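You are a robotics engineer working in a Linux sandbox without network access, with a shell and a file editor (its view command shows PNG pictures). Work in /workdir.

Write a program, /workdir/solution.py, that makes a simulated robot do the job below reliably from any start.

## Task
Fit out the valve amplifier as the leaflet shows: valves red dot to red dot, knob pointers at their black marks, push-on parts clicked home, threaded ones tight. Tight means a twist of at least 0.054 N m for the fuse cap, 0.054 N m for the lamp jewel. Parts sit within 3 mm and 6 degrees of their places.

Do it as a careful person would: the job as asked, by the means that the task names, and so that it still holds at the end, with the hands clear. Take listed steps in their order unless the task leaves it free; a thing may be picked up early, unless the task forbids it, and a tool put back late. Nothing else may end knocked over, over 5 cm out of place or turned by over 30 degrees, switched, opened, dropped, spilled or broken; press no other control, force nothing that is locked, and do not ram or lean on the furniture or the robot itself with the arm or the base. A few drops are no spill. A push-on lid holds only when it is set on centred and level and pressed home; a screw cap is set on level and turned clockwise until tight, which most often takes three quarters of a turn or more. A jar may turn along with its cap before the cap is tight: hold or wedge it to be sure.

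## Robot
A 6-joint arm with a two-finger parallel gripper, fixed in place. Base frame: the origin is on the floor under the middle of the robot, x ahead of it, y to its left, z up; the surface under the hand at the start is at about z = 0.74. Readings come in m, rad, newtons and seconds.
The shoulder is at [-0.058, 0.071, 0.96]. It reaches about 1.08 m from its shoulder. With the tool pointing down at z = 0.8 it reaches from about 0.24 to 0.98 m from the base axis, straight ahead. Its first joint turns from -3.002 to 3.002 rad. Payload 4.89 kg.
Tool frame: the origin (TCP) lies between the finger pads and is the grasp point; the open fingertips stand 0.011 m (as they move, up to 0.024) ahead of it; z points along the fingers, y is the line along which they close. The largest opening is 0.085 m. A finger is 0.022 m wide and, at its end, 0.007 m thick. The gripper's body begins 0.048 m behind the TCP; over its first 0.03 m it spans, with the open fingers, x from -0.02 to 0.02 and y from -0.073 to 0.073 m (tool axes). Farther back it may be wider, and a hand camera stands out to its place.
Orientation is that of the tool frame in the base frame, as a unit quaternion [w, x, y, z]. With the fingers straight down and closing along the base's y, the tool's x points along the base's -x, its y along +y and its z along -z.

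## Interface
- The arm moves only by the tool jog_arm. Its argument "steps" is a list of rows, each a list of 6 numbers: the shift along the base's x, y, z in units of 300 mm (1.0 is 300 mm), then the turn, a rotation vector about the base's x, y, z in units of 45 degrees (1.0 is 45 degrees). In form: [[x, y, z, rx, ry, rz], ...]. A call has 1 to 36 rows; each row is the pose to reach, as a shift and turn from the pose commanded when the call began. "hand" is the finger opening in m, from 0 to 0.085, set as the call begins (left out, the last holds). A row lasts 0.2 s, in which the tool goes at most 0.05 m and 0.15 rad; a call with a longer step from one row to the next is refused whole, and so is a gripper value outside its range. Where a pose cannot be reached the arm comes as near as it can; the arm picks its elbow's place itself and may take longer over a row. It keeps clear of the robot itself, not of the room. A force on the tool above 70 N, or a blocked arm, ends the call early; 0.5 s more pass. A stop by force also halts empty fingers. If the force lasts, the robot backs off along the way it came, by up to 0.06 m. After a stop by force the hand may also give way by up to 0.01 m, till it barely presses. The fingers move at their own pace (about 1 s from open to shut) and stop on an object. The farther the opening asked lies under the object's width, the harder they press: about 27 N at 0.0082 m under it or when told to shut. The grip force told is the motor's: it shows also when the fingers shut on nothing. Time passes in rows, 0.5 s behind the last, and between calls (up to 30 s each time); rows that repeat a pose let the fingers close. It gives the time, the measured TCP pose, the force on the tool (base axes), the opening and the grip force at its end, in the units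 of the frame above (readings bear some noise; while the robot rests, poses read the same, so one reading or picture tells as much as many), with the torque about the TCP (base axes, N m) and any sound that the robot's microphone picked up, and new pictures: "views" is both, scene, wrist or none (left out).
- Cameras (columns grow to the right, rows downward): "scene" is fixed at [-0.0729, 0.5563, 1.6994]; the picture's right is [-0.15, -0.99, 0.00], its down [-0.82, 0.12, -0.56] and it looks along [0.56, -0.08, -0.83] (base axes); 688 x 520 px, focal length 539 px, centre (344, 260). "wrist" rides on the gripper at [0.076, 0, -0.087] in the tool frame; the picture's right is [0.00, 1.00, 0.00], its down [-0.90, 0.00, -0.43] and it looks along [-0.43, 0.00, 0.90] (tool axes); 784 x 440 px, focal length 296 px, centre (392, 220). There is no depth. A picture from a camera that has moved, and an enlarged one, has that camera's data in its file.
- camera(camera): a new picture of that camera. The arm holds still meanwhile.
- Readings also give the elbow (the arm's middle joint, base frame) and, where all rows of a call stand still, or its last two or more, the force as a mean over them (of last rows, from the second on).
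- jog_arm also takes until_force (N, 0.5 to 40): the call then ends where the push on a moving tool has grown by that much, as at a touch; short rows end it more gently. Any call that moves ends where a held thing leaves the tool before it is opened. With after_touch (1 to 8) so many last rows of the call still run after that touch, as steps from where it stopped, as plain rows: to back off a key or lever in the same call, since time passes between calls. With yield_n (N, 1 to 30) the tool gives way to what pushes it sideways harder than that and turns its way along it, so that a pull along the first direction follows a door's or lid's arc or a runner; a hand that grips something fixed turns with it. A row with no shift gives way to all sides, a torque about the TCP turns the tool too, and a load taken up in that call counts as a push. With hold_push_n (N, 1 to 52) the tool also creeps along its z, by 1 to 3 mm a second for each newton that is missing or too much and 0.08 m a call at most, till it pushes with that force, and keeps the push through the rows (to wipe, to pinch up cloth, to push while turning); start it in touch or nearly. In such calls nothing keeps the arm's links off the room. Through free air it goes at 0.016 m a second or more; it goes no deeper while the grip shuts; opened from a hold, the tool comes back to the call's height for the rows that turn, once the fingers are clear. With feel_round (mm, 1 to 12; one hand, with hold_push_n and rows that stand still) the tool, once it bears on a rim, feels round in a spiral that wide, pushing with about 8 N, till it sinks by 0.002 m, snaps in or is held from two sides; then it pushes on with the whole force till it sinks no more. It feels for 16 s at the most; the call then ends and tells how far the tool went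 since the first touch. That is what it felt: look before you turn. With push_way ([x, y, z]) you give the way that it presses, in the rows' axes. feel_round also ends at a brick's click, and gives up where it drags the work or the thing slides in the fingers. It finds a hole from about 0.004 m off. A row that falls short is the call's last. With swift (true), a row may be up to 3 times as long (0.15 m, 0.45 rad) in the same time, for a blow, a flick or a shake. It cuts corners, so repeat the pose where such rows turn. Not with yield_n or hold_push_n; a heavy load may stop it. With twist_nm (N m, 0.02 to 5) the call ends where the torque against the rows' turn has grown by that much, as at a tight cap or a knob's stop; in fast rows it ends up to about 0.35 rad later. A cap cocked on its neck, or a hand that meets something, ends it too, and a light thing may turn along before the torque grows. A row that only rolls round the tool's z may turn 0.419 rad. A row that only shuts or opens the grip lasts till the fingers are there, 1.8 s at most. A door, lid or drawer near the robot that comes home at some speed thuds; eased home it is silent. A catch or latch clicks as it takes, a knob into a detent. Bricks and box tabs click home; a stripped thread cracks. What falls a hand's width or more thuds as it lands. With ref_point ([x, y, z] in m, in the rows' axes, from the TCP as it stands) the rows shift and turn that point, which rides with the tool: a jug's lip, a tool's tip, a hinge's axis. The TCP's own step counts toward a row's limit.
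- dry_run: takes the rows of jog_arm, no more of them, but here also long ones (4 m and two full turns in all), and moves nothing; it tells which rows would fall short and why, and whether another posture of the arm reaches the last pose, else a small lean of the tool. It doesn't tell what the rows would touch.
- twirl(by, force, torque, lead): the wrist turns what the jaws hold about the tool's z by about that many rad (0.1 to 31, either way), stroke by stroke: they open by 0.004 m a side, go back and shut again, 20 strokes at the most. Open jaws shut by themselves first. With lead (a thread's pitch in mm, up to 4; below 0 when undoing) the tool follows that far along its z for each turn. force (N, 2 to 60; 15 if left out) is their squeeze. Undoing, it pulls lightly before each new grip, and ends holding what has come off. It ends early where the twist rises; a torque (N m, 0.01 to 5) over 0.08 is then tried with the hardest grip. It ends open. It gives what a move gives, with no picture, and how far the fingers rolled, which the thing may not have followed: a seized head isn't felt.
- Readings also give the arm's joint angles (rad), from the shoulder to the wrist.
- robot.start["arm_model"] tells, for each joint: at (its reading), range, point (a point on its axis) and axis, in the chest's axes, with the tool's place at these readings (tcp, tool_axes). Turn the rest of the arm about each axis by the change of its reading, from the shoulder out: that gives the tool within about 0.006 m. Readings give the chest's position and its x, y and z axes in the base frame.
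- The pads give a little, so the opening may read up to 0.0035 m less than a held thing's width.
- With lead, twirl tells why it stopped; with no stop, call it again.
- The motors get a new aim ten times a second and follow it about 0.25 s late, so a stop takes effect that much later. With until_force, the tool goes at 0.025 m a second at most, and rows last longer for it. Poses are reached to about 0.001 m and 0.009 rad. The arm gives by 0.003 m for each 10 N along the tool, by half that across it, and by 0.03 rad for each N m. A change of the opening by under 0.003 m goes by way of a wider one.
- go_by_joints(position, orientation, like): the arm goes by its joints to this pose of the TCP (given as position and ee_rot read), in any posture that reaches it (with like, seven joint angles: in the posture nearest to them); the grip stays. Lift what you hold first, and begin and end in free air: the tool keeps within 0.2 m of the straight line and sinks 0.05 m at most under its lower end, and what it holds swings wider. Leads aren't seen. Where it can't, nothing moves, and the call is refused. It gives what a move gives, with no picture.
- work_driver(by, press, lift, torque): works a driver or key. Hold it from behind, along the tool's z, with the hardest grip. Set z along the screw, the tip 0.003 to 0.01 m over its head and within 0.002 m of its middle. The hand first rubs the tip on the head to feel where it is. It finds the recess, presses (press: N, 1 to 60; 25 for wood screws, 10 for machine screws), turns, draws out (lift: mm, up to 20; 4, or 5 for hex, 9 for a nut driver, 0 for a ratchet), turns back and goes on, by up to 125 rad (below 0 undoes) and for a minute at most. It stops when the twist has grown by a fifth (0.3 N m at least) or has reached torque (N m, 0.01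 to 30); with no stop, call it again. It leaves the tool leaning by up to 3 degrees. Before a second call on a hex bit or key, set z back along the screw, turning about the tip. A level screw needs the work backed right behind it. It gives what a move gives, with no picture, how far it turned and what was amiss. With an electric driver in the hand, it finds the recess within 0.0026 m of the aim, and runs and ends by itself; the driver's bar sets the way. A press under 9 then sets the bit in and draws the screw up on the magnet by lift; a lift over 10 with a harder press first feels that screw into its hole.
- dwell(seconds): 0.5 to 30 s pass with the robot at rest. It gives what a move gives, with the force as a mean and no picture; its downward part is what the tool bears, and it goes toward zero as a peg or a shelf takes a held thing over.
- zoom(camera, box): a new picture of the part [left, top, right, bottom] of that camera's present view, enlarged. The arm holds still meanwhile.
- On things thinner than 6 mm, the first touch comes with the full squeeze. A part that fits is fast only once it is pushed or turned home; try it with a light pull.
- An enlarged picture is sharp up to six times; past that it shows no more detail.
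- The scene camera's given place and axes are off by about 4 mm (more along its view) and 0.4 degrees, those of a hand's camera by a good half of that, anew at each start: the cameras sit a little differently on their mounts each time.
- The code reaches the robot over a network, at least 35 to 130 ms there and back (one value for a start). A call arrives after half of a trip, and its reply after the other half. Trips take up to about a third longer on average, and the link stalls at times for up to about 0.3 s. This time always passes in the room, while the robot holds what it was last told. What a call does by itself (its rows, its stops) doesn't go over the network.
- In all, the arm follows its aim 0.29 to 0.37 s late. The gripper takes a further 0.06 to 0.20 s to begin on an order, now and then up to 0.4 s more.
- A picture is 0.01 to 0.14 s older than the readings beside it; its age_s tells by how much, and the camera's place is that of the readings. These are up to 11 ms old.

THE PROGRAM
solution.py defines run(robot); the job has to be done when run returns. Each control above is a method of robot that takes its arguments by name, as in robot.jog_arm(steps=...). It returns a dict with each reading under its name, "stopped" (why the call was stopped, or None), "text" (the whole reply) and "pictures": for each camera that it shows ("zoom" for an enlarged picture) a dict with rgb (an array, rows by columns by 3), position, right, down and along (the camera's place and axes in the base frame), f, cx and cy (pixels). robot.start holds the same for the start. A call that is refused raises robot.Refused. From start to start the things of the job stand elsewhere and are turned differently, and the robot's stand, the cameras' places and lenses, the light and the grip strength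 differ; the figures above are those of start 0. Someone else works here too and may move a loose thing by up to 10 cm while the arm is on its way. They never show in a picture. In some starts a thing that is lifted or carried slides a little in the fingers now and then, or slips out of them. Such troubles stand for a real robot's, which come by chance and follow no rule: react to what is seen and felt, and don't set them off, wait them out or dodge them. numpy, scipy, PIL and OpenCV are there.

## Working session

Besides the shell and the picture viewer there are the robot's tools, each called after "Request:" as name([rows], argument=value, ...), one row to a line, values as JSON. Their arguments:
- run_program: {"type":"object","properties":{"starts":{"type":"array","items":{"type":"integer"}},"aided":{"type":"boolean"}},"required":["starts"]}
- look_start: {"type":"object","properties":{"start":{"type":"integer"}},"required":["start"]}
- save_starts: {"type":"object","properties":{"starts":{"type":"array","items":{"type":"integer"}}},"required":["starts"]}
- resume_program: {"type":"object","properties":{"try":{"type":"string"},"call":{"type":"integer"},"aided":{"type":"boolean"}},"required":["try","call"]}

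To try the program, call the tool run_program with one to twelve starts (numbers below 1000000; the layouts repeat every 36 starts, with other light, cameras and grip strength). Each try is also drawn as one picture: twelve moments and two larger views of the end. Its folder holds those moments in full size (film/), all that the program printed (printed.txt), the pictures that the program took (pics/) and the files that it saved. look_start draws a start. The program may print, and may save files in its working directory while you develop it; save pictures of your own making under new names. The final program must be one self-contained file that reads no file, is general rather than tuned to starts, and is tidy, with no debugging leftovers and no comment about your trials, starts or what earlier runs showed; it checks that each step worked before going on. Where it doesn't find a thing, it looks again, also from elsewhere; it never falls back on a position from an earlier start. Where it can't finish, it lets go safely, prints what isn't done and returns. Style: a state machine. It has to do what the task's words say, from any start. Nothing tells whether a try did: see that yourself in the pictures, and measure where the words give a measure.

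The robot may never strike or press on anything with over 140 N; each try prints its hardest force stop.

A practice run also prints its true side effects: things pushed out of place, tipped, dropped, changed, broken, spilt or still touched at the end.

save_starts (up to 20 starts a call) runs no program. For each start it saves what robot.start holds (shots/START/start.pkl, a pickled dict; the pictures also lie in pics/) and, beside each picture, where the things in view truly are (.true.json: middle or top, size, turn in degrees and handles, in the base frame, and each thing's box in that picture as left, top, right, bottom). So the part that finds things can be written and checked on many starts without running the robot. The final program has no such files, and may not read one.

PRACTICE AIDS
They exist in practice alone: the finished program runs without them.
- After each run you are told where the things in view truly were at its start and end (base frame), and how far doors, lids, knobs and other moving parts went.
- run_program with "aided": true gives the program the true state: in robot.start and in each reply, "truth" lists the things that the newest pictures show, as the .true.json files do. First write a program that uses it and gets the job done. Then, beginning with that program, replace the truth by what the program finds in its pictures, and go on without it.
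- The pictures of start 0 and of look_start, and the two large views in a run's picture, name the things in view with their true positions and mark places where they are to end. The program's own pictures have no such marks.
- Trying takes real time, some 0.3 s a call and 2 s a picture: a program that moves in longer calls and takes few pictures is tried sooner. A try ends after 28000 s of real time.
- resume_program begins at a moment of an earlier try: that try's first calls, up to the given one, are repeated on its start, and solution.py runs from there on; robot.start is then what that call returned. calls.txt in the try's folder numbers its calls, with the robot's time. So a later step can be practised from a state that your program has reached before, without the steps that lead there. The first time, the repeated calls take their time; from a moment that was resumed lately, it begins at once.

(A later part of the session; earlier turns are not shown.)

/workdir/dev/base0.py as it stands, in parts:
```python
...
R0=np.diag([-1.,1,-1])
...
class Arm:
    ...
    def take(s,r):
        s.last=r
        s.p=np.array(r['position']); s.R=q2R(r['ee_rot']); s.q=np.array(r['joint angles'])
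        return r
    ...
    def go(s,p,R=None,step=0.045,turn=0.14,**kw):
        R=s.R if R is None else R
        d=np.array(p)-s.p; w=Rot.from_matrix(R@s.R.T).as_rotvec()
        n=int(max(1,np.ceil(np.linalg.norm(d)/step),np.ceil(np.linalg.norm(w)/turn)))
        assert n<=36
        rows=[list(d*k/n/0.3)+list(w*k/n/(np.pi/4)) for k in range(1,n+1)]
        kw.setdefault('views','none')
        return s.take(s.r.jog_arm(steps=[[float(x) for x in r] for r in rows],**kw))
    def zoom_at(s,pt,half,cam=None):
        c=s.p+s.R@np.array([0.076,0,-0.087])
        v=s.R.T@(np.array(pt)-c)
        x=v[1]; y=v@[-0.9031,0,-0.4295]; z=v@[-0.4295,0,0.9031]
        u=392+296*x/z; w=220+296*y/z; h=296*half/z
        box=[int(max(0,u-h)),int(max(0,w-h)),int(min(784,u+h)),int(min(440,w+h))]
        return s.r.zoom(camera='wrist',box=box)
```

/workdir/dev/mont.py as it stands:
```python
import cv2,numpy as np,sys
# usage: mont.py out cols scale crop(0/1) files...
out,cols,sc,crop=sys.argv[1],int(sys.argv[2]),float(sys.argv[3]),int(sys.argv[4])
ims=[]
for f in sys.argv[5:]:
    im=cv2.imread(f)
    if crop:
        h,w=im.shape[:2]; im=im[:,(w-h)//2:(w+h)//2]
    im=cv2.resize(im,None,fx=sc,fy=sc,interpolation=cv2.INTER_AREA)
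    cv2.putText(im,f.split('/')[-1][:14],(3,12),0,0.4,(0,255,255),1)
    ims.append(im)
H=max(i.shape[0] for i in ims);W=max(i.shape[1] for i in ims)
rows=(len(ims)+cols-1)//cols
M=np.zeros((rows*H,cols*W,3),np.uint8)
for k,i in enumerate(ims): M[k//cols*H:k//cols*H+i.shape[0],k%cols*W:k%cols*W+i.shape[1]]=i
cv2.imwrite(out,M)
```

```bash
cd /workdir; cat > dev/rect0.py <<'E'
import pickle,numpy as np,cv2,sys
from scipy.spatial.transform import Rotation as Rot
def rz(a): return Rot.from_rotvec([0,0,a]).as_matrix()
def camR(p): 
    M=np.array([p['right'],p['down'],p['along']]).T
    u,s,vt=np.linalg.svd(M); return u@vt
res=pickle.load(open('dev/calib0.pkl','rb'))
def load(s):
    D=pickle.load(open(f'runs/007_start{s}/cal.pkl','rb'))
    x,yaw,P=res[s]
    O=P.mean(0)-rz(yaw)@np.array([np.mean([-160,-105,-50,20,85,150]),-30,0])/1000
    V=[]
    for v in D['views']:
        p=v['pic']; R=camR(p)
        pos=p['position']+R@x[:3]; R=R@Rot.from_rotvec(x[3:6]).as_matrix()
        V.append(dict(rgb=p['rgb'],pos=rz(-yaw)@(pos-O)*1000,R=rz(-yaw)@R,f=p['f']*(1+x[6]),cx=p['cx'],cy=p['cy']))
    return V
def proj(v,X):
    q=(X-v['pos'])@v['R']
    return np.stack([q[...,0]/q[...,2]*v['f']+v['cx']-.5,q[...,1]/q[...,2]*v['f']+v['cy']-.5],-1)
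def rect(v,x0,x1,y0,y1,z,s):
    xx,yy=np.meshgrid(np.arange(x0,x1,1/s),np.arange(y1,y0,-1/s))
    uv=proj(v,np.stack([xx,yy,np.full_like(xx,z)],-1)).astype(np.float32)
    return cv2.remap(v['rgb'],uv[...,0],uv[...,1],cv2.INTER_CUBIC)
def ray(v,u,w): 
    d=v['R']@[(u+.5-v['cx'])/v['f'],(w+.5-v['cy'])/v['f'],1]; return d/np.linalg.norm(d)
if __name__=='__main__':
    V=load(10)
    a=rect(V[0],-210,0,-105,105,0,4); b=rect(V[1],0,210,-105,105,0,4)
    im=np.hstack([a,b]).copy()
    for x in range(-200,201,20): cv2.line(im,((x+210)*4,0),((x+210)*4,12),(255,255,0)); cv2.putText(im,str(x),((x+210)*4-10,24),0,0.35,(255,255,0))
    for y in range(-100,101,10): cv2.line(im,(0,(105-y)*4),(12,(105-y)*4),(255,255,0)); cv2.putText(im,str(y),(14,(105-y)*4+4),0,0.35,(255,255,0))
    cv2.imwrite('view/a.png',im[...,::-1])
    cv2.imwrite('view/b.png',np.vstack([np.hstack([V[10]['rgb'],V[12]['rgb']]),np.hstack([V[13]['rgb'],V[14]['rgb']])])[...,::-1])
E
python3 dev/rect0.py
```

```text
(no output)
```

View /workdir/view/a.png

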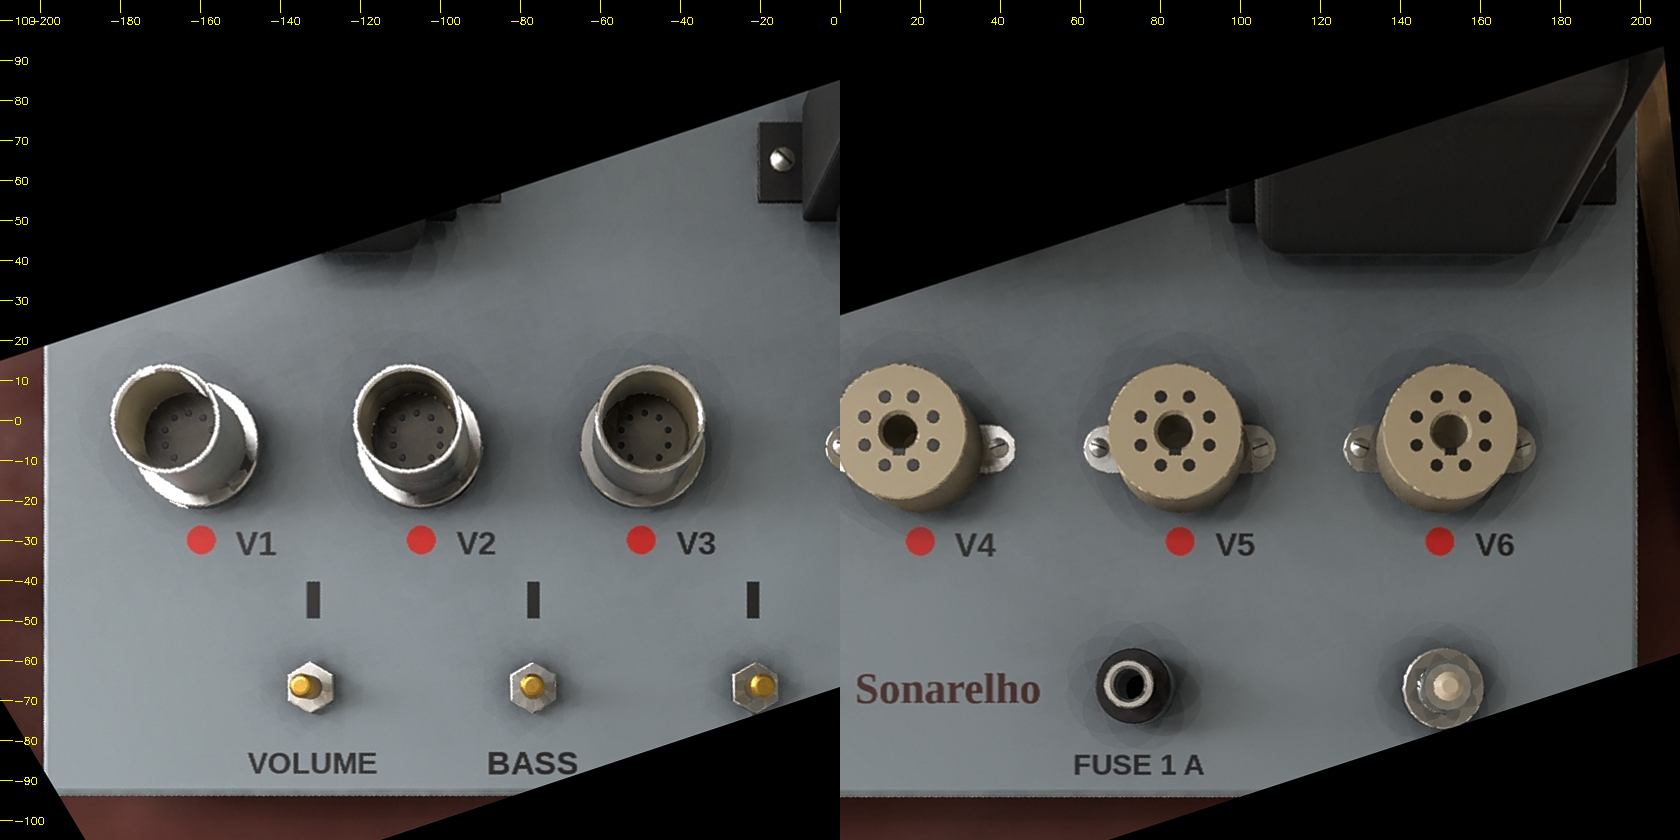

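View /workdir/view/b.png

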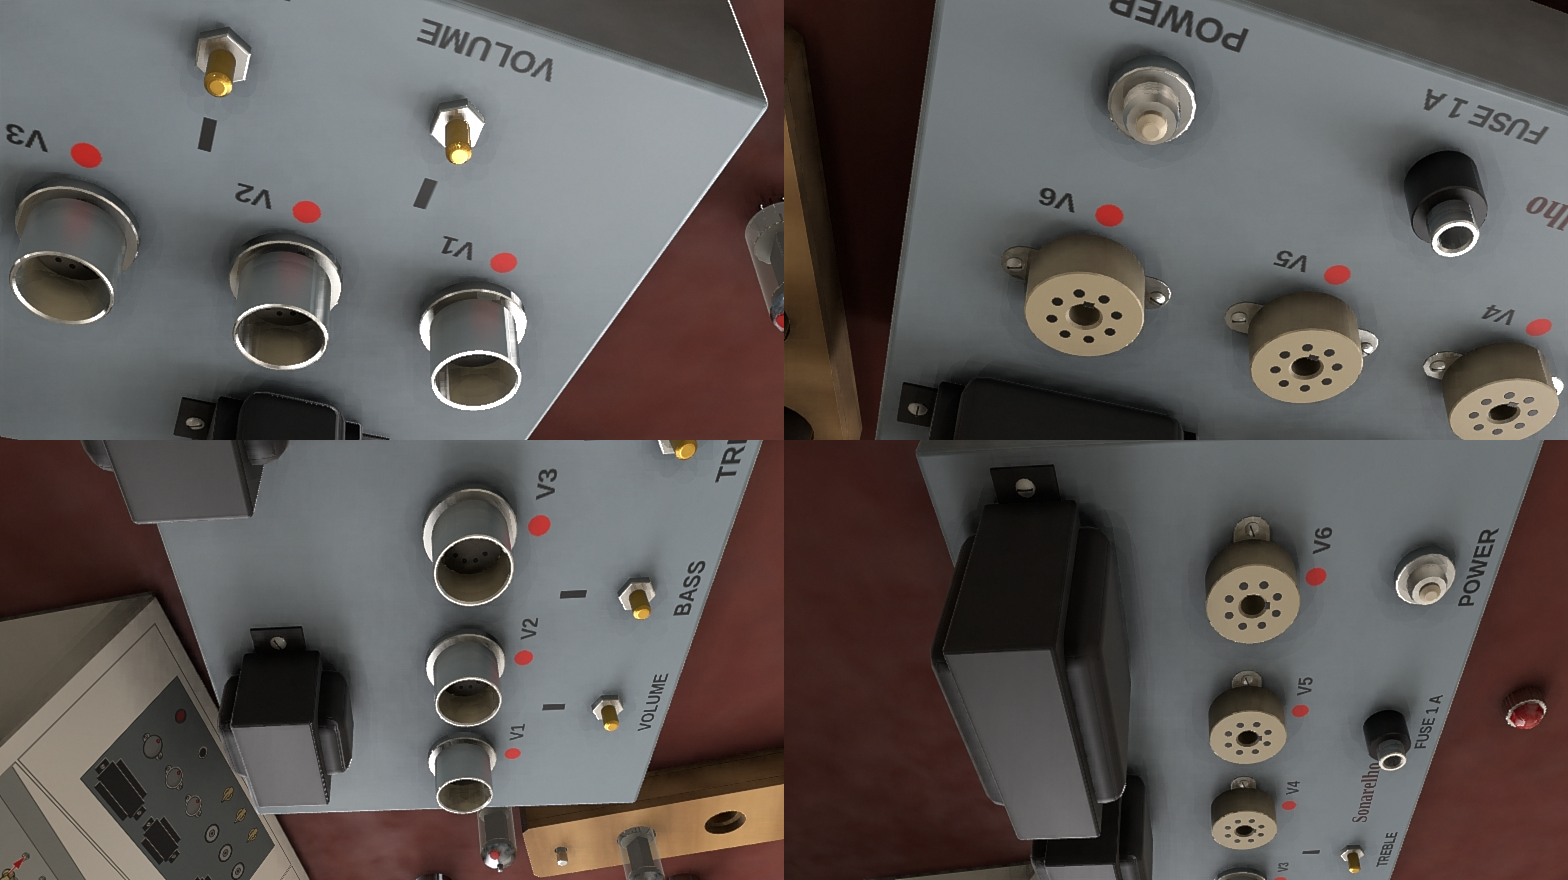

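```bash
cd /workdir; cat > dev/circ0.py <<'E'
import sys; sys.path.insert(0,'dev')
from rect0 import *
from scipy.ndimage import map_coordinates
from scipy.optimize import minimize
V=load(10)+load(12)+load(27)+load(28)
for v in V: v['g']=cv2.GaussianBlur(np.log(v['rgb'].astype(np.float32).mean(2)+20),(0,0),0.8)
th=np.linspace(0,2*np.pi,64,endpoint=False); C=np.stack([np.cos(th),np.sin(th),0*th],-1)
def score(c,r,sign,d=0.25):
    tot=0;n=0
    for v in V:
        a=proj(v,c+C*(r-d)); b=proj(v,c+C*(r+d))
        if a.min()<3 or a[:,0].max()>780 or a[:,1].max()>436: continue
        ga=map_coordinates(v['g'],a[:,::-1].T,order=1); gb=map_coordinates(v['g'],b[:,::-1].T,order=1)
        e=ga-gb
        e=np.abs(e) if sign==0 else sign*e
        tot+=np.tanh(e/0.25).mean(); n+=1
    return tot/max(n,1)
def fit(name,x,y,zs,rs,sign,top=3):
    S=np.array([[score(np.array([x,y,z]),r,sign) for r in rs] for z in zs])
    from scipy.ndimage import maximum_filter
    pk=np.argwhere(S==maximum_filter(S,3)); pk=sorted(pk,key=lambda p:-S[tuple(p)])[:top]
    for i,j in pk:
        o=minimize(lambda p:-score(p[:3],p[3],sign),[x,y,zs[i],rs[j]],method='Nelder-Mead',options=dict(initial_simplex=np.array([x,y,zs[i],rs[j]])+np.vstack([np.zeros(4),np.eye(4)*0.3]),xatol=0.02,fatol=1e-3))
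        print(name,o.x.round(2),round(-o.fun,2))
A=np.arange
fit('V2',-105,-7,A(0,28,1.),A(10,17,.4),0,4)
fit('V3',-50,-7,A(18,28,1.),A(10,14,.4),0,2)
fit('V5',85,-7,A(8,20,1.),A(14,18,.4),1,1)
fit('V6',150,-7,A(8,20,1.),A(14,18,.4),1,1)
fit('V5h',85,-7,A(8,20,1.),A(3,6,.4),-1,1)
fit('bass',-77,-67,A(5,20,1.),A(1.6,4,.3),0,2)
fit('vol',-132,-67,A(5,20,1.),A(1.6,4,.3),0,1)
fit('treb',-22,-67,A(5,20,1.),A(1.6,4,.3),0,1)
fit('fuse',75,-67,A(0,30,1.),A(3,11,.4),0,5)
fit('lamp',150,-67,A(0,22,1.),A(2,11,.4),0,6)
E
python3 dev/circ0.py
```

```text
V2 [-105.06   -7.32   23.56   11.19] 0.89
V2 [-105.08   -7.18   23.71   12.39] 0.79
V2 [-104.86   -7.3     3.62   15.32] 0.66
V2 [-104.94   -7.18    4.27   12.32] 0.51
V3 [-50.11  -7.36  23.61  11.11] 0.84
V5 [84.8  -7.19 14.73 15.91] 0.72
V6 [149.85  -7.22  14.71  15.91] 0.73
V5h [84.9  -7.16 14.01  4.16] 0.87
bass [-77.11 -66.96  13.07   2.04] 0.5
bass [-76.95 -67.15  12.05   2.94] 0.5
vol [-132.24  -66.95   12.63    2.12] 0.63
treb [-22.03 -67.1   12.05   2.92] 0.49
fuse [ 74.76 -67.31  21.32   3.66] 0.88
fuse [ 74.86 -67.21  21.51   5.56] 0.88
fuse [ 74.96 -67.13  13.46   8.92] 0.73
fuse [ 75.02 -67.06  14.13   3.49] 0.58
fuse [ 74.8  -67.    14.18   5.51] 0.58
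lamp [149.91 -67.16   4.5    9.94] 0.76
lamp [149.95 -67.16  10.85   5.53] 0.48
lamp [149.89 -67.09  12.27   3.45] 0.47
lamp [149.94 -67.18   5.19   6.51] 0.41
lamp [150.03 -67.13  13.8    1.9 ] 0.36
lamp [149.65 -67.14   9.45   6.32] 0.33
```

```bash
cd /workdir
python3 - <<'E'
import sys; sys.path.insert(0,'dev')
from rect0 import *
out={}
for s,(x,yaw,P) in res.items():
    O=P.mean(0)-rz(yaw)@np.array([np.mean([-160,-105,-50,20,85,150]),-30,0])/1000
    out[s]=[round(O[0],5),round(O[1],5),round(yaw,5)]
open('dev/known.py','w').write('KNOWN=%s\n'%{k:[float(a) for a in v] for k,v in out.items()})
E
cat > dev/exp1.py <<'E'
LOG=open('log.txt','w')
def L(*a): print(*a,file=LOG,flush=True)
def extra(r):
    skip=('time','position','ee_rot','force','ft_torque','grip_width','gripper_force','joint angles','elbow','chest','joints allow','mean force')
    return ' | '.join(l for l in r['text'].split('\n') if not l.startswith(skip))
def wrap(a): return (a+np.pi)%(2*np.pi)-np.pi
def tip(w): return 0.024-0.05715*(1-np.sqrt(1-(w/2/0.05715-0.09)**2))
def run(robot):
    a=Arm(robot)
    things=robot.start['truth']
    ch=[t for t in things if t['name']=='amplifier chassis'][0]
    cx,cy,cyaw=min(KNOWN.values(),key=lambda k:np.hypot(k[0]-ch['centre'][0],k[1]-ch['centre'][1]))
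    O=np.array([cx,cy,0.797])
    def site(x,y): return O+rz(cyaw)@np.array([x,y,0])/1000
    def fine(p,R,n=3,log=False):
        for k in range(n):
            e=np.array(p)-a.p; w=Rot.from_matrix(R@a.R.T).as_rotvec()
            if log: L('  fine',np.round(e*1000,1),np.round(w*1000,0))
            if k and np.linalg.norm(e)<0.0002 and np.linalg.norm(w)<0.004: break
            a.go(p,R)
    def st(tag,ref):
        r=a.last
        L(tag,np.round((a.p-ref)*1000,1),'F',r['force'],'T',r['ft_torque'],'w',r['grip_width'],r['gripper_force'],r['stopped'],extra(r))
    def near(y,p):
        az=np.arctan2(p[1],p[0]); return az+wrap(y-az)
    def lift(z): a.go([a.p[0],a.p[1],z])
    def travel(p,y):
        y0=a.yaw(); p0=a.p.copy(); p=np.array([p[0],p[1],a.p[2]])
        n=2 if abs(y-y0)>2.5 else 1
        for k in range(1,n+1): a.go(p0+(p-p0)*k/n,rz(y0+(y-y0)*k/n)@R0)
    def do(t,dst,wid,grip,contact,depth,keyed,rel,fmax=25):
        L('=====',t)
        c=np.array(t['centre']); foot=t['foot_top_z'][0]
        y=np.radians(t['yaw'])
        place=cyaw+rel
        pick=y+rel if keyed else np.arctan2(c[1],c[0])
        if abs(wrap(place-np.arctan2(dst[1],dst[0])))>np.pi/2: place+=np.pi; pick+=np.pi*keyed
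        if t['name']=='pointer knob': c=c-rz(y)@[0,0.004,0]
        pick=near(pick,c); place=near(place,dst)
        lift(0.98); travel(c,pick); R=rz(pick)@R0
        g=np.array([c[0],c[1],foot+grip+tip(wid)])
        a.go(g+[0,0,0.06],R,hand=wid+0.016)
        fine(g+[0,0,0.03],R,2)
        fine(g,R,5,True)
        a.go(a.p,a.R,hand=0.0); st('gripped',g)
        a.go(a.p+[0,0,0.03]); st('lifted',g)
        lift(0.99); travel(dst,place); R=rz(place)@R0; st('carried',g)
        a.zoom_at(a.p+a.R@[0,0,0.015],0.035)
        base=dst+[0,0,grip+tip(wid)]
        fine(base+[0,0,contact+0.015],R,1)
        fine(base+[0,0,contact+0.004],R,5,True)
        for k in range(int((depth+0.012)/0.001)):
            e=base-a.p
            a.take(robot.jog_arm(steps=[[0,0,-0.001/0.3,0,0,0]],views='none'))
            st('  ins',base)
            if a.last['force'][2]>fmax or a.last['stopped']: break
        a.zoom_at(a.p+a.R@[0,0,0.02],0.035)
        return base
    def let(base,wid):
        a.go(a.p,a.R,hand=wid+0.01); st('open',base)
        lift(a.p[2]+0.05); st('up',base)
        r=a.zoom_at(base-[0,0,0.03],0.04)
        L([ (t['name'],t['centre'],t['yaw'],t['tilt'],t['foot_top_z']) for t in r['truth'] if np.hypot(*(np.array(t['centre'])-base)[:2])<0.02])
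    def of(n): return [t for t in things if t['name']==n and t['tilt']<5]
    a.go([a.p[0],a.p[1],1.05],hand=0.0)
    p=site(-60,55); travel(p,near(cyaw,p)); fine(p+[0,0,0.035],rz(near(cyaw,p))@R0,4,True)
    a.go(p,until_force=4); st('touch deck',p); a.take(robot.dwell(seconds=0.5)); st('touch deck',p)
    for t,x in zip(of('small valve')[:2],(-160,-50)):
        let(do(t,site(x,-7.1),0.021,0.028,0.024,0.024,1,np.pi/2),0.021)
    let(do(of('valve shield')[0],site(-50,-7.1),0.029,0.025,0.055,0.052,0,np.pi/2),0.029)
    let(do(of('output valve')[0],site(20,-7.1),0.03,0.042,0.015,0.015,1,0),0.03)
    for t in of('pointer knob')[:2]:
        let(do(t,site(-132 if t is of('pointer knob')[0] else -22,-67.1),0.012,0.005,0.013,0.012,1,np.pi/2),0.012)
    for t in of('glass fuse'):
        let(do(t,site(75,-67.1),0.006,0.024,0.022,0.022,0,np.pi/2,8),0.006)
    lift(1.0)
E
cat dev/base0.py dev/known.py dev/exp1.py > solution.py
```

```text
(no output)
```

Request:
run_program(starts=[10], aided=true)

```text
start 10: the program ran to its end; ended at 423 s after 414 calls; force stops 3, the hardest at 70 N; side effects: none; picture: runs/008_start10/film.png
truly, at the start (base frame, m): amplifier chassis middle [0.541, -0.374, 0.805], turned -143.0 degrees; glass fuse middle [0.725, -0.143, 0.76], turned -129.0 degrees; small valve middle [0.611, -0.053, 0.779], turned -104.0 degrees; valve shield middle [0.834, -0.16, 0.769], turned 38.0 degrees; small valve middle [0.69, -0.115, 0.779], turned 14.0 degrees; valve shield middle [0.732, -0.011, 0.769], turned -128.0 degrees; small valve middle [0.73, -0.191, 0.766], turned -26.0 degrees; valve shield middle [0.806, -0.009, 0.769], turned -131.0 degrees; output valve middle [0.387, -0.587, 0.788], turned -164.0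 degrees; output valve middle [0.432, -0.63, 0.788], turned -89.0 degrees; rectifier valve middle [0.206, -0.434, 0.756], turned -27.0 degrees; pointer knob middle [0.292, -0.614, 0.748], turned -81.0 degrees; pointer knob middle [0.187, -0.684, 0.748], turned -49.0 degrees; pointer knob middle [0.409, -0.726, 0.748], turned 0.0 degrees; fuse cap middle [0.282, -0.486, 0.751], turned 44.0 degrees; lamp jewel middle [0.423, -0.265, 0.749], turned 147.0 degrees
truly, at the end (base frame, m): amplifier chassis middle [0.541, -0.374, 0.805], turned -143.0 degrees; glass fuse middle [0.441, -0.365, 0.814], turned -169.0 degrees; small valve middle [0.664, -0.271, 0.826], turned -142.0 degrees; valve shield middle [0.577, -0.338, 0.831], turned -5.0 degrees; small valve middle [0.577, -0.338, 0.826], turned -143.0 degrees; valve shield middle [0.732, -0.011, 0.769], turned -128.0 degrees; small valve middle [0.73, -0.191, 0.766], turned -26.0 degrees; valve shield middle [0.806, -0.009, 0.769], turned -131.0 degrees; output valve middle [0.521, -0.38, 0.841], turned -143.0 degrees; output valve middle [0.432, -0.63, 0.788], turned -89.0 degrees; rectifier valve middle [0.206, -0.434, 0.756], turned -27.0 degrees; pointer knob middle [0.61, -0.246, 0.812], turned -143.0 degrees; pointer knob middle [0.519, -0.308, 0.809], turned -143.0 degrees; pointer knob middle [0.409, -0.726, 0.748], turned 0.0 degrees; fuse cap middle [0.282, -0.486, 0.751], turned 44.0 degrees; lamp jewel middle [0.423, -0.265, 0.749], turned 147.0 degrees
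```

```bash
cd /workdir; sed 's/  */ /g' runs/008_start10/log.txt | cut -c1-230 | awk '/ins/{split($0,a,"F \\["); split(a[2],b,"\\]"); split(b[1],c,","); if (c[3]+0<1.8 && $0 ~ /None $/ && (n++%6)) next} {print}' | head -170
```

```text
 fine [-2.000e-01 -0.000e+00 -2.177e+02] [-1. 2. 5.]
 fine [-0.4 1.1 -0.1] [-4. -1. -5.]
 fine [-0.2 -0.1 -0.5] [ 7. -2. 3.]
 fine [ 0.8 -0.6 0.4] [-2. -1. 3.]
touch deck [ 0.2 0.5 25. ] F [-0.5, 0.8, 0.2] T [0.0, -0.01, 0.02] w 0.0002 24.6 stopped in row 1: the force on the tool changed by as much as was asked; the commanded pose now lies on the row's line, as far along as the tool got 
touch deck [ 0.2 0.3 25.1] F [0.0, 0.2, 0.2] T [0.03, 0.01, -0.02] w 0.0002 25.6 None 
===== {'name': 'small valve', 'centre': [0.611, -0.053, 0.779], 'size': [0.021, 0.021, 0.052], 'yaw': -104.0, 'tilt': 0, 'foot_top_z': [0.753, 0.805]}
 fine [ 0. 0.9 -29.7] [ 2. -0. -2.]
 fine [-0.5 0.3 0.9] [-8. -1. -2.]
 fine [ 0.6 0.1 -0.2] [ 2. -0. 6.]
 fine [-0.3 0.1 -0.3] [ 2. -0. -4.]
 fine [-0.3 0.1 -0.3] [ 2. -0. -2.]
gripped [-0.9 0.2 0.3] F [0.5, 0.1, -0.1] T [-0.04, -0.01, -0.03] w 0.0208 34.8 None 
lifted [-1. 0. 30.] F [-0.1, 0.3, -0.9] T [0.01, -0.01, 0.0] w 0.0208 34.7 None 
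carried [ 52.3 -218.6 185.2] F [-0.1, -0.1, -1.3] T [0.07, -0.04, 0.01] w 0.0208 34.5 None 
 fine [-0. -0.9 -9.7] [-2. 1. -4.]
 fine [-0.7 0.2 -0.8] [ 1. -7. 4.]
 fine [ 0.1 0.2 -0.8] [-2. 1. -4.]
 fine [0.2 0.3 0.5] [-2. 1. 4.]
 fine [-0.6 -0.1 -0.7] [ 7. 1. -3.]
 ins [-0.3 0.4 27.2] F [-0.5, 0.4, -0.2] T [-0.03, 0.0, 0.0] w 0.0208 34.5 None 
 ins [-0.2 0.8 20.9] F [1.2, 0.0, -0.1] T [0.0, -0.03, -0.03] w 0.0208 35.2 None 
 ins [-0.2 0. 14.4] F [-0.2, 0.1, 0.2] T [-0.01, 0.03, -0.02] w 0.0208 35.4 None 
 ins [-0.7 0.1 9.4] F [-3.2, -0.4, 3.5] T [-0.04, 0.18, 0.02] w 0.0208 35.2 None 
 ins [-0.7 0.1 8.9] F [-3.5, 0.7, 4.7] T [-0.02, 0.2, 0.01] w 0.0208 34.6 None 
 ins [-0.3 -0.1 8.8] F [-4.6, 0.5, 4.4] T [0.02, 0.21, -0.02] w 0.0208 34.4 None 
 ins [-0.3 -0.1 8.3] F [-4.3, 0.2, 6.1] T [0.01, 0.24, 0.01] w 0.0208 34.8 None 
 ins [-0.3 0. 7.6] F [-4.4, 1.5, 7.0] T [0.04, 0.23, 0.02] w 0.0208 34.6 None 
 ins [-0.3 0. 7.2] F [-4.7, 1.2, 8.4] T [0.07, 0.21, 0.0] w 0.0208 34.9 None 
 ins [-1. 0.1 6.9] F [-2.3, -0.2, 8.3] T [0.04, 0.12, -0.02] w 0.0208 35.0 None 
 ins [-0.7 0.1 6.4] F [-4.7, 0.7, 9.6] T [0.04, 0.24, 0.0] w 0.0208 34.7 None 
 ins [-0.8 0. 4.6] F [-2.4, 1.2, 8.3] T [0.07, 0.13, -0.01] w 0.0208 34.6 None 
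 ins [-0.7 0. 3.1] F [-3.0, 0.5, 8.7] T [0.04, 0.19, -0.01] w 0.0208 34.9 None heard: snap
 ins [-0.7 0. 3.1] F [-5.0, 1.4, 9.8] T [0.07, 0.24, 0.0] w 0.0208 34.6 None 
 ins [-0.9 0. 3.1] F [-2.5, 1.2, 12.0] T [0.02, 0.14, 0.0] w 0.0208 34.7 None 
 ins [-0.9 0. 3.1] F [-2.9, 2.2, 13.5] T [0.04, 0.09, 0.0] w 0.0208 34.7 None 
 ins [-0.7 0. 3.1] F [-6.2, 1.5, 16.3] T [0.06, 0.21, -0.02] w 0.0208 34.7 None 
 ins [-0.7 0. 3.1] F [-6.8, 2.2, 18.2] T [0.05, 0.19, -0.01] w 0.0208 35.0 None 
 ins [-0.7 0. 3.1] F [-7.6, 2.7, 20.0] T [0.06, 0.23, -0.04] w 0.0208 34.8 None 
 ins [-0.6 0. 3. ] F [-7.3, 2.6, 22.4] T [0.06, 0.26, -0.07] w 0.0208 34.7 None 
 ins [-0.6 0. 3. ] F [-8.3, 3.2, 24.7] T [0.06, 0.27, -0.02] w 0.0208 35.3 None 
open [-0.5 0. 3.1] F [0.0, 0.5, -0.9] T [-0.01, -0.01, 0.01] w 0.0317 0.0 None 
up [-0.2 -0.4 41.9] F [-0.7, -0.1, -0.9] T [0.02, -0.03, 0.01] w 0.0317 0.0 None 
[('small valve', [0.665, -0.271, 0.826], -142.0, 1, [0.8, 0.852])]
===== {'name': 'small valve', 'centre': [0.69, -0.115, 0.779], 'size': [0.021, 0.021, 0.052], 'yaw': 14.0, 'tilt': 0, 'foot_top_z': [0.753, 0.805]}
 fine [ 0.1 0. -29.6] [ 6. 1. -4.]
 fine [-1. -0.4 0.1] [-3. -0. 6.]
 fine [ 0.3 0.6 -0.4] [-4. 1. -4.]
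 fine [ 0.3 -0.5 -0.5] [ 6. 1. -4.]
 fine [ 0.2 -0.5 -0.5] [-4. 1. 6.]
gripped [-0.5 -0.4 -0.8] F [0.2, 0.0, -0.8] T [0.0, -0.05, 0.01] w 0.021 34.6 None 
lifted [-0.4 0.1 30. ] F [-0.1, -0.1, -0.8] T [0.0, 0.01, 0.0] w 0.021 34.5 None 
carried [-113. -222.6 184.4] F [0.1, -0.4, -0.2] T [0.02, -0.03, -0.02] w 0.021 34.4 None 
 fine [ 0.5 -0.3 -11.1] [ 4. 3. -3.]
 fine [-0.7 -0. 0.6] [ 3. -8. 6.]
 fine [ 0.3 -0.1 -0.5] [-6. 1. -3.]
 fine [-0.3 -0.4 0.3] [ 1. 2. -3.]
 fine [-0.3 1. -1. ] [1. 2. 6.]
 ins [-0.1 0.2 26.6] F [0.2, -0.1, -0.2] T [0.0, 0.04, 0.02] w 0.021 35.1 None 
 ins [ 0.2 1.4 20.7] F [-0.7, -0.6, 0.6] T [0.01, -0.02, 0.03] w 0.021 35.0 None 
 ins [-0.2 0.1 14.6] F [0.9, 0.2, -0.4] T [0.02, 0.0, 0.03] w 0.021 34.8 None 
 ins [-0.8 0.2 9.3] F [-0.7, -0.8, 0.9] T [-0.06, 0.05, -0.01] w 0.021 34.2 None 
 ins [-0.5 0.3 8.8] F [-0.9, -0.8, 2.2] T [-0.01, 0.05, -0.03] w 0.021 34.9 None 
 ins [-0.3 0.1 8. ] F [-3.4, 0.1, 4.1] T [-0.02, 0.13, 0.02] w 0.021 34.7 None 
 ins [-0.5 0.1 7.8] F [-0.7, 0.5, 5.6] T [0.02, 0.04, 0.03] w 0.021 35.0 None 
 ins [-0.6 0. 7.1] F [-3.0, -0.2, 6.7] T [0.04, 0.16, 0.01] w 0.021 34.6 None 
 ins [-0.8 0. 6.8] F [-1.3, 1.4, 7.0] T [0.03, 0.09, 0.02] w 0.021 34.7 None 
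 ins [-0.6 0.2 6.2] F [-1.6, 1.5, 8.2] T [0.05, 0.08, -0.01] w 0.021 35.0 None 
 ins [-0.7 0.4 6. ] F [-1.7, -0.6, 8.6] T [-0.07, 0.08, 0.03] w 0.021 34.6 None 
 ins [-0.7 0.2 4.8] F [-2.3, -0.4, 7.8] T [-0.04, 0.07, 0.03] w 0.021 34.9 None 
 ins [-0.7 0.1 2.4] F [-2.4, 1.0, 8.2] T [0.03, 0.06, -0.01] w 0.021 35.4 None heard: snap
 ins [-0.7 0.1 2. ] F [-1.5, 1.3, 8.3] T [0.06, 0.1, 0.01] w 0.021 35.0 None 
 ins [-0.7 0.1 2. ] F [-2.1, 1.9, 11.9] T [0.1, 0.13, -0.01] w 0.021 34.7 None 
 ins [-0.7 0. 2. ] F [-3.6, 2.4, 13.8] T [0.15, 0.15, -0.02] w 0.021 34.7 None 
 ins [-0.7 0.1 2. ] F [-2.6, 0.6, 16.3] T [0.09, 0.13, 0.05] w 0.021 35.2 None 
 ins [-0.7 0. 2. ] F [-3.9, 1.9, 18.0] T [0.16, 0.13, 0.01] w 0.021 34.5 None 
 ins [-0.7 0. 2. ] F [-3.8, 2.8, 18.3] T [0.14, 0.16, 0.0] w 0.021 34.9 None 
 ins [-0.7 0.1 2. ] F [-4.0, 1.4, 19.5] T [0.09, 0.16, -0.02] w 0.021 34.8 None 
 ins [-0.7 0.1 1.9] F [-2.8, 0.2, 21.8] T [0.14, 0.15, 0.0] w 0.021 35.4 None 
open [-0.7 0. 2. ] F [0.1, -0.1, 0.1] T [-0.01, -0.03, -0.03] w 0.0314 0.0 None 
up [ 0.3 0. 41.3] F [-0.5, -0.5, -0.7] T [0.02, 0.0, -0.01] w 0.0314 0.1 None 
[('small valve', [0.577, -0.338, 0.826], -143.0, 0, [0.8, 0.852])]
===== {'name': 'valve shield', 'centre': [0.834, -0.16, 0.769], 'size': [0.029, 0.029, 0.058], 'yaw': 38.0, 'tilt': 0, 'foot_top_z': [0.74, 0.798]}
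 fine [ -0.4 0. -30.2] [-0. -4. 3.]
 fine [ 0.8 -0.5 -0.6] [-0. -2. -7.]
 fine [-0.1 0.8 -0.6] [-0. -2. 3.]
 fine [-0.2 -0.2 0.4] [-0. -2. 3.]
 fine [-0.1 -0.2 0.4] [-1. 8. 3.]
gripped [-0.6 -0.4 -0. ] F [-0.5, 0.8, 1.1] T [-0.02, 0.02, 0.01] w 0.0289 34.7 None 
lifted [-0.5 -0.3 29.8] F [-0.2, 0.2, -0.2] T [0.02, -0.01, -0.01] w 0.0289 34.3 None 
carried [-257.7 -177.1 202. ] F [-0.1, -0.5, 0.5] T [0.04, 0.01, 0.01] w 0.0289 35.0 None 
 fine [ -0.9 1. -10.9] [ 1. 2. -4.]
 fine [ 0.1 -0.8 0.7] [0. 0. 5.]
 fine [-0.1 0.2 -0.5] [ 0. 0. -5.]
 fine [-0.1 0.2 -0.4] [0. 0. 4.]
 fine [-0.1 0.2 -0.4] [ 0. 0. -5.]
 ins [-0.1 -0.1 52.9] F [0.8, -0.1, 0.7] T [0.01, 0.01, 0.03] w 0.0289 34.7 None 
 ins [-0.1 1. 46.7] F [-0.3, 0.4, -0.1] T [0.0, 0.0, 0.03] w 0.0289 34.6 None 
 ins [-0.1 0.6 40.9] F [0.5, 0.2, 0.2] T [0.01, 0.01, -0.04] w 0.0289 35.2 None 
 ins [-0. 0. 34.5] F [0.3, -0.9, 0.4] T [-0.02, 0.02, 0.0] w 0.0289 35.0 None 
 ins [-0. -0.2 28.4] F [0.3, -1.0, -0.6] T [0.0, -0.01, -0.03] w 0.0289 35.1 None 
 ins [ 0.3 -0.1 22.4] F [-0.9, -0.4, -0.3] T [0.0, 0.04, -0.01] w 0.0289 34.9 None 
 ins [-0.4 0.2 16.6] F [-0.1, -2.4, 0.5] T [-0.1, -0.03, 0.02] w 0.0289 35.1 None 
 ins [-0.2 0.1 10.5] F [0.1, 0.1, -0.2] T [0.01, 0.02, 0.0] w 0.0289 35.1 None 
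 ins [-0. -0.2 6.1] F [0.4, 0.1, 2.4] T [0.03, -0.01, 0.03] w 0.0289 35.4 None 
 ins [-0.3 -0.2 5.1] F [-1.8, 0.0, 3.5] T [0.07, 0.0, 0.03] w 0.0289 35.1 None heard: snap
 ins [-0.3 -0.2 5.1] F [-4.1, 0.9, 5.4] T [0.07, 0.01, 0.05] w 0.0289 34.9 None 
 ins [-0.2 -0.2 5. ] F [-4.1, 0.8, 7.4] T [0.04, 0.02, 0.03] w 0.0289 34.7 None 
 ins [-0.2 -0.1 5. ] F [-3.8, -0.8, 10.1] T [0.01, 0.07, 0.07] w 0.0289 35.1 None 
 ins [-0.2 -0.1 5. ] F [-5.3, 1.5, 12.2] T [0.03, 0.07, 0.05] w 0.0289 34.5 None 
 ins [-0.2 -0.1 5. ] F [-5.5, 2.2, 15.4] T [0.08, 0.12, 0.02] w 0.0289 34.9 None 
 ins [-0.2 -0.1 5. ] F [-5.5, 3.1, 16.5] T [0.06, 0.13, 0.04] w 0.0289 34.7 None 
 ins [-0.2 -0.1 5. ] F [-5.9, 2.4, 19.3] T [0.06, 0.14, 0.04] w 0.0289 34.4 None 
 ins [-0.2 -0.1 5. ] F [-6.2, 3.9, 21.7] T [0.1, 0.14, 0.06] w 0.0289 34.4 None 
 ins [-0.3 -0.1 4.9] F [-6.2, 3.9, 23.7] T [0.13, 0.13, 0.02] w 0.0289 34.8 None 
open [-0.3 -0.1 5. ] F [0.0, -0.4, -0.3] T [0.01, 0.01, 0.01] w 0.04 0.1 None 
up [ 0.6 -0.4 44. ] F [-0.2, 0.0, 0.4] T [-0.02, -0.02, -0.03] w 0.04 0.0 None 
[('valve shield', [0.577, -0.338, 0.831], -5.0, 0, [0.802, 0.86]), ('small valve', [0.577, -0.338, 0.826], -143.0, 0, [0.8, 0.852])]
===== {'name': 'output valve', 'centre': [0.387, -0.587, 0.788], 'size': [0.032, 0.032, 0.084], 'yaw': -164.0, 'tilt': 0, 'foot_top_z': [0.746, 0.83]}
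 fine [ -0.3 -0.5 -30.7] [ 2. 2. -4.]
 fine [0.4 0.8 0.1] [ 3. -6. -4.]
 fine [0.3 0. 0.2] [-6. 1. 5.]
 fine [-0.9 -0.5 0.3] [ 4. 3. -4.]
 fine [0.1 0.5 0.1] [ 5. -5. 5.]
gripped [-0.2 -0.7 -0. ] F [-0.1, 0.0, 0.1] T [0.03, -0.04, -0.01] w 0.0284 35.1 None 
lifted [-0.3 -0.1 29.8] F [-1.0, 0.6, -0.3] T [-0.01, -0.03, 0.02] w 0.0284 35.0 None 
carried [135. 206.3 178.6] F [0.3, 0.1, -0.9] T [-0.02, 0.0, 0.01] w 0.0284 34.9 None 
 fine [ 1.1 0.8 -10.6] [3. 5. 1.]
 fine [ 0.1 -0.2 -0.5] [ 4. -5. 1.]
 fine [ 0.1 0. -0.3] [-4. -6. 3.]
 fine [-0.6 -0.4 0. ] [3. 5. 1.]
 fine [-0.6 -0.2 -0.1] [3. 5. 3.]
 ins [-0.2 -0.7 17.9] F [0.4, 0.1, -0.7] T [0.0, -0.01, 0.0] w 0.0284 34.3 None 
 ins [-0.1 -0.4 12.6] F [-0.2, -1.0, -0.8] T [-0.01, 0.0, -0.01] w 0.0284 34.9 None 
 ins [-0.1 0.2 6.1] F [0.0, -0.3, -0.4] T [-0.01, -0.01, -0.01] w 0.0284 34.9 None 
 ins [-0.4 0.3 3. ] F [-0.5, 0.0, 2.5] T [0.0, 0.03, -0.01] w 0.0284 35.1 None 
 ins [-0.5 -0.3 2.1] F [-1.0, -2.3, 3.8] T [0.02, -0.09, 0.0] w 0.0284 35.1 None heard: snap
 ins [-0.5 -0.3 2.1] F [-1.3, 0.3, 5.7] T [-0.01, 0.0, 0.03] w 0.0284 34.3 None 
 ins [-0.5 -0.3 2.1] F [-0.3, 0.6, 7.5] T [-0.01, 0.03, 0.01] w 0.0284 34.9 None 
 ins [-0.5 -0.3 2.1] F [-1.1, 1.5, 9.3] T [0.06, 0.0, 0.01] w 0.0284 34.9 None 
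 ins [-0.5 -0.3 2.1] F [-1.5, 1.2, 12.5] T [0.07, 0.04, -0.01] w 0.0284 35.0 None 
 ins [-0.5 -0.3 2.1] F [-1.2, 2.3, 13.8] T [0.09, 0.03, 0.0] w 0.0284 35.1 None 
 ins [-0.5 -0.3 2.1] F [-2.7, 2.3, 16.2] T [0.07, 0.05, -0.03] w 0.0284 34.7 None 
 ins [-0.5 -0.3 2.1] F [-3.4, 3.1, 19.8] T [0.09, -0.01, 0.02] w 0.0284 34.9 None 
 ins [-0.4 -0.3 2.1] F [-2.9, 2.7, 20.9] T [0.13, 0.06, -0.03] w 0.0284 34.9 None 
 ins [-0.4 -0.3 2.1] F [-3.6, 4.0, 23.0] T [0.16, 0.11, -0.04] w 0.0284 35.2 None 
open [-0.5 -0.3 2.1] F [-0.3, 0.3, 0.0] T [-0.01, -0.01, 0.02] w 0.0398 0.0 None 
up [-0.5 -0.3 42.3] F [0.8, 0.7, 0.0] T [-0.01, -0.03, 0.0] w 0.0398 0.0 None 
[('output valve', [0.521, -0.38, 0.841], -143.0, 0, [0.799, 0.883])]
===== {'name': 'pointer knob', 'centre': [0.292, -0.614, 0.748], 'size': [0.022, 0.03, 0.015], 'yaw': -81.0, 'tilt': 0, 'foot_top_z': [0.74, 0.755]}
 fine [ -1. -0.8 -29.7] [ 2. -2. 1.]
 fine [-0.7 -0.8 -0.2] [-2. -2. -7.]
 fine [ 0.4 0.4 -0.6] [-4. -2. -1.]
 fine [0.1 0.4 0.4] [ 6. -2. 1.]
 fine [0.1 0.2 0.6] [-6. 6. -1.]
gripped [-0. -0.2 0.8] F [-0.1, 0.1, 0.2] T [-0.02, 0.0, 0.0] w 0.0122 34.8 None 
lifted [-0. 0.3 30.4] F [-0.3, 0.3, -0.7] T [0.0, 0.06, 0.01] w 0.0122 35.1 None 
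carried [319.4 374. 221.5] F [0.2, 0.0, 0.0] T [0.02, -0.01, 0.0] w 0.0122 34.9 None 
 fine [ 0.3 -0.8 -10.3] [-4. -0. 2.]
 fine [ 0.3 0.1 -1.3] [3. 1. 2.]
 fine [-0.7 0.3 0.9] [ 4. -2. 2.]
 fine [ 0.1 0.3 -0.3] [-5. -2. 2.]
 fine [ 0.3 -0.6 -0.4] [-5. -2. -7.]
 ins [-0.3 -0.3 13.2] F [0.6, 0.7, -0.1] T [-0.01, -0.01, -0.02] w 0.0122 35.2 None 
 ins [-0.3 -0.3 13.1] F [0.1, -0.6, 2.3] T [-0.01, -0.04, -0.01] w 0.0122 34.8 None 
 ins [-0.3 -0.4 13. ] F [0.0, -0.2, 4.8] T [0.04, 0.05, -0.02] w 0.0122 35.1 None 
 ins [ 0. -0.4 12.9] F [-3.4, 0.3, 7.4] T [0.03, 0.11, 0.03] w 0.0122 35.0 None 
 ins [-0.1 -0.4 12.9] F [-0.8, 2.1, 9.1] T [0.03, 0.05, -0.01] w 0.0122 34.9 None 
 ins [-0.2 -0.4 12.8] F [-2.5, 0.6, 12.5] T [0.08, 0.08, 0.02] w 0.0122 34.7 None 
 ins [ 0.2 -0.4 12. ] F [-2.2, 0.9, 13.6] T [0.03, 0.09, 0.02] w 0.0122 34.7 None 
```

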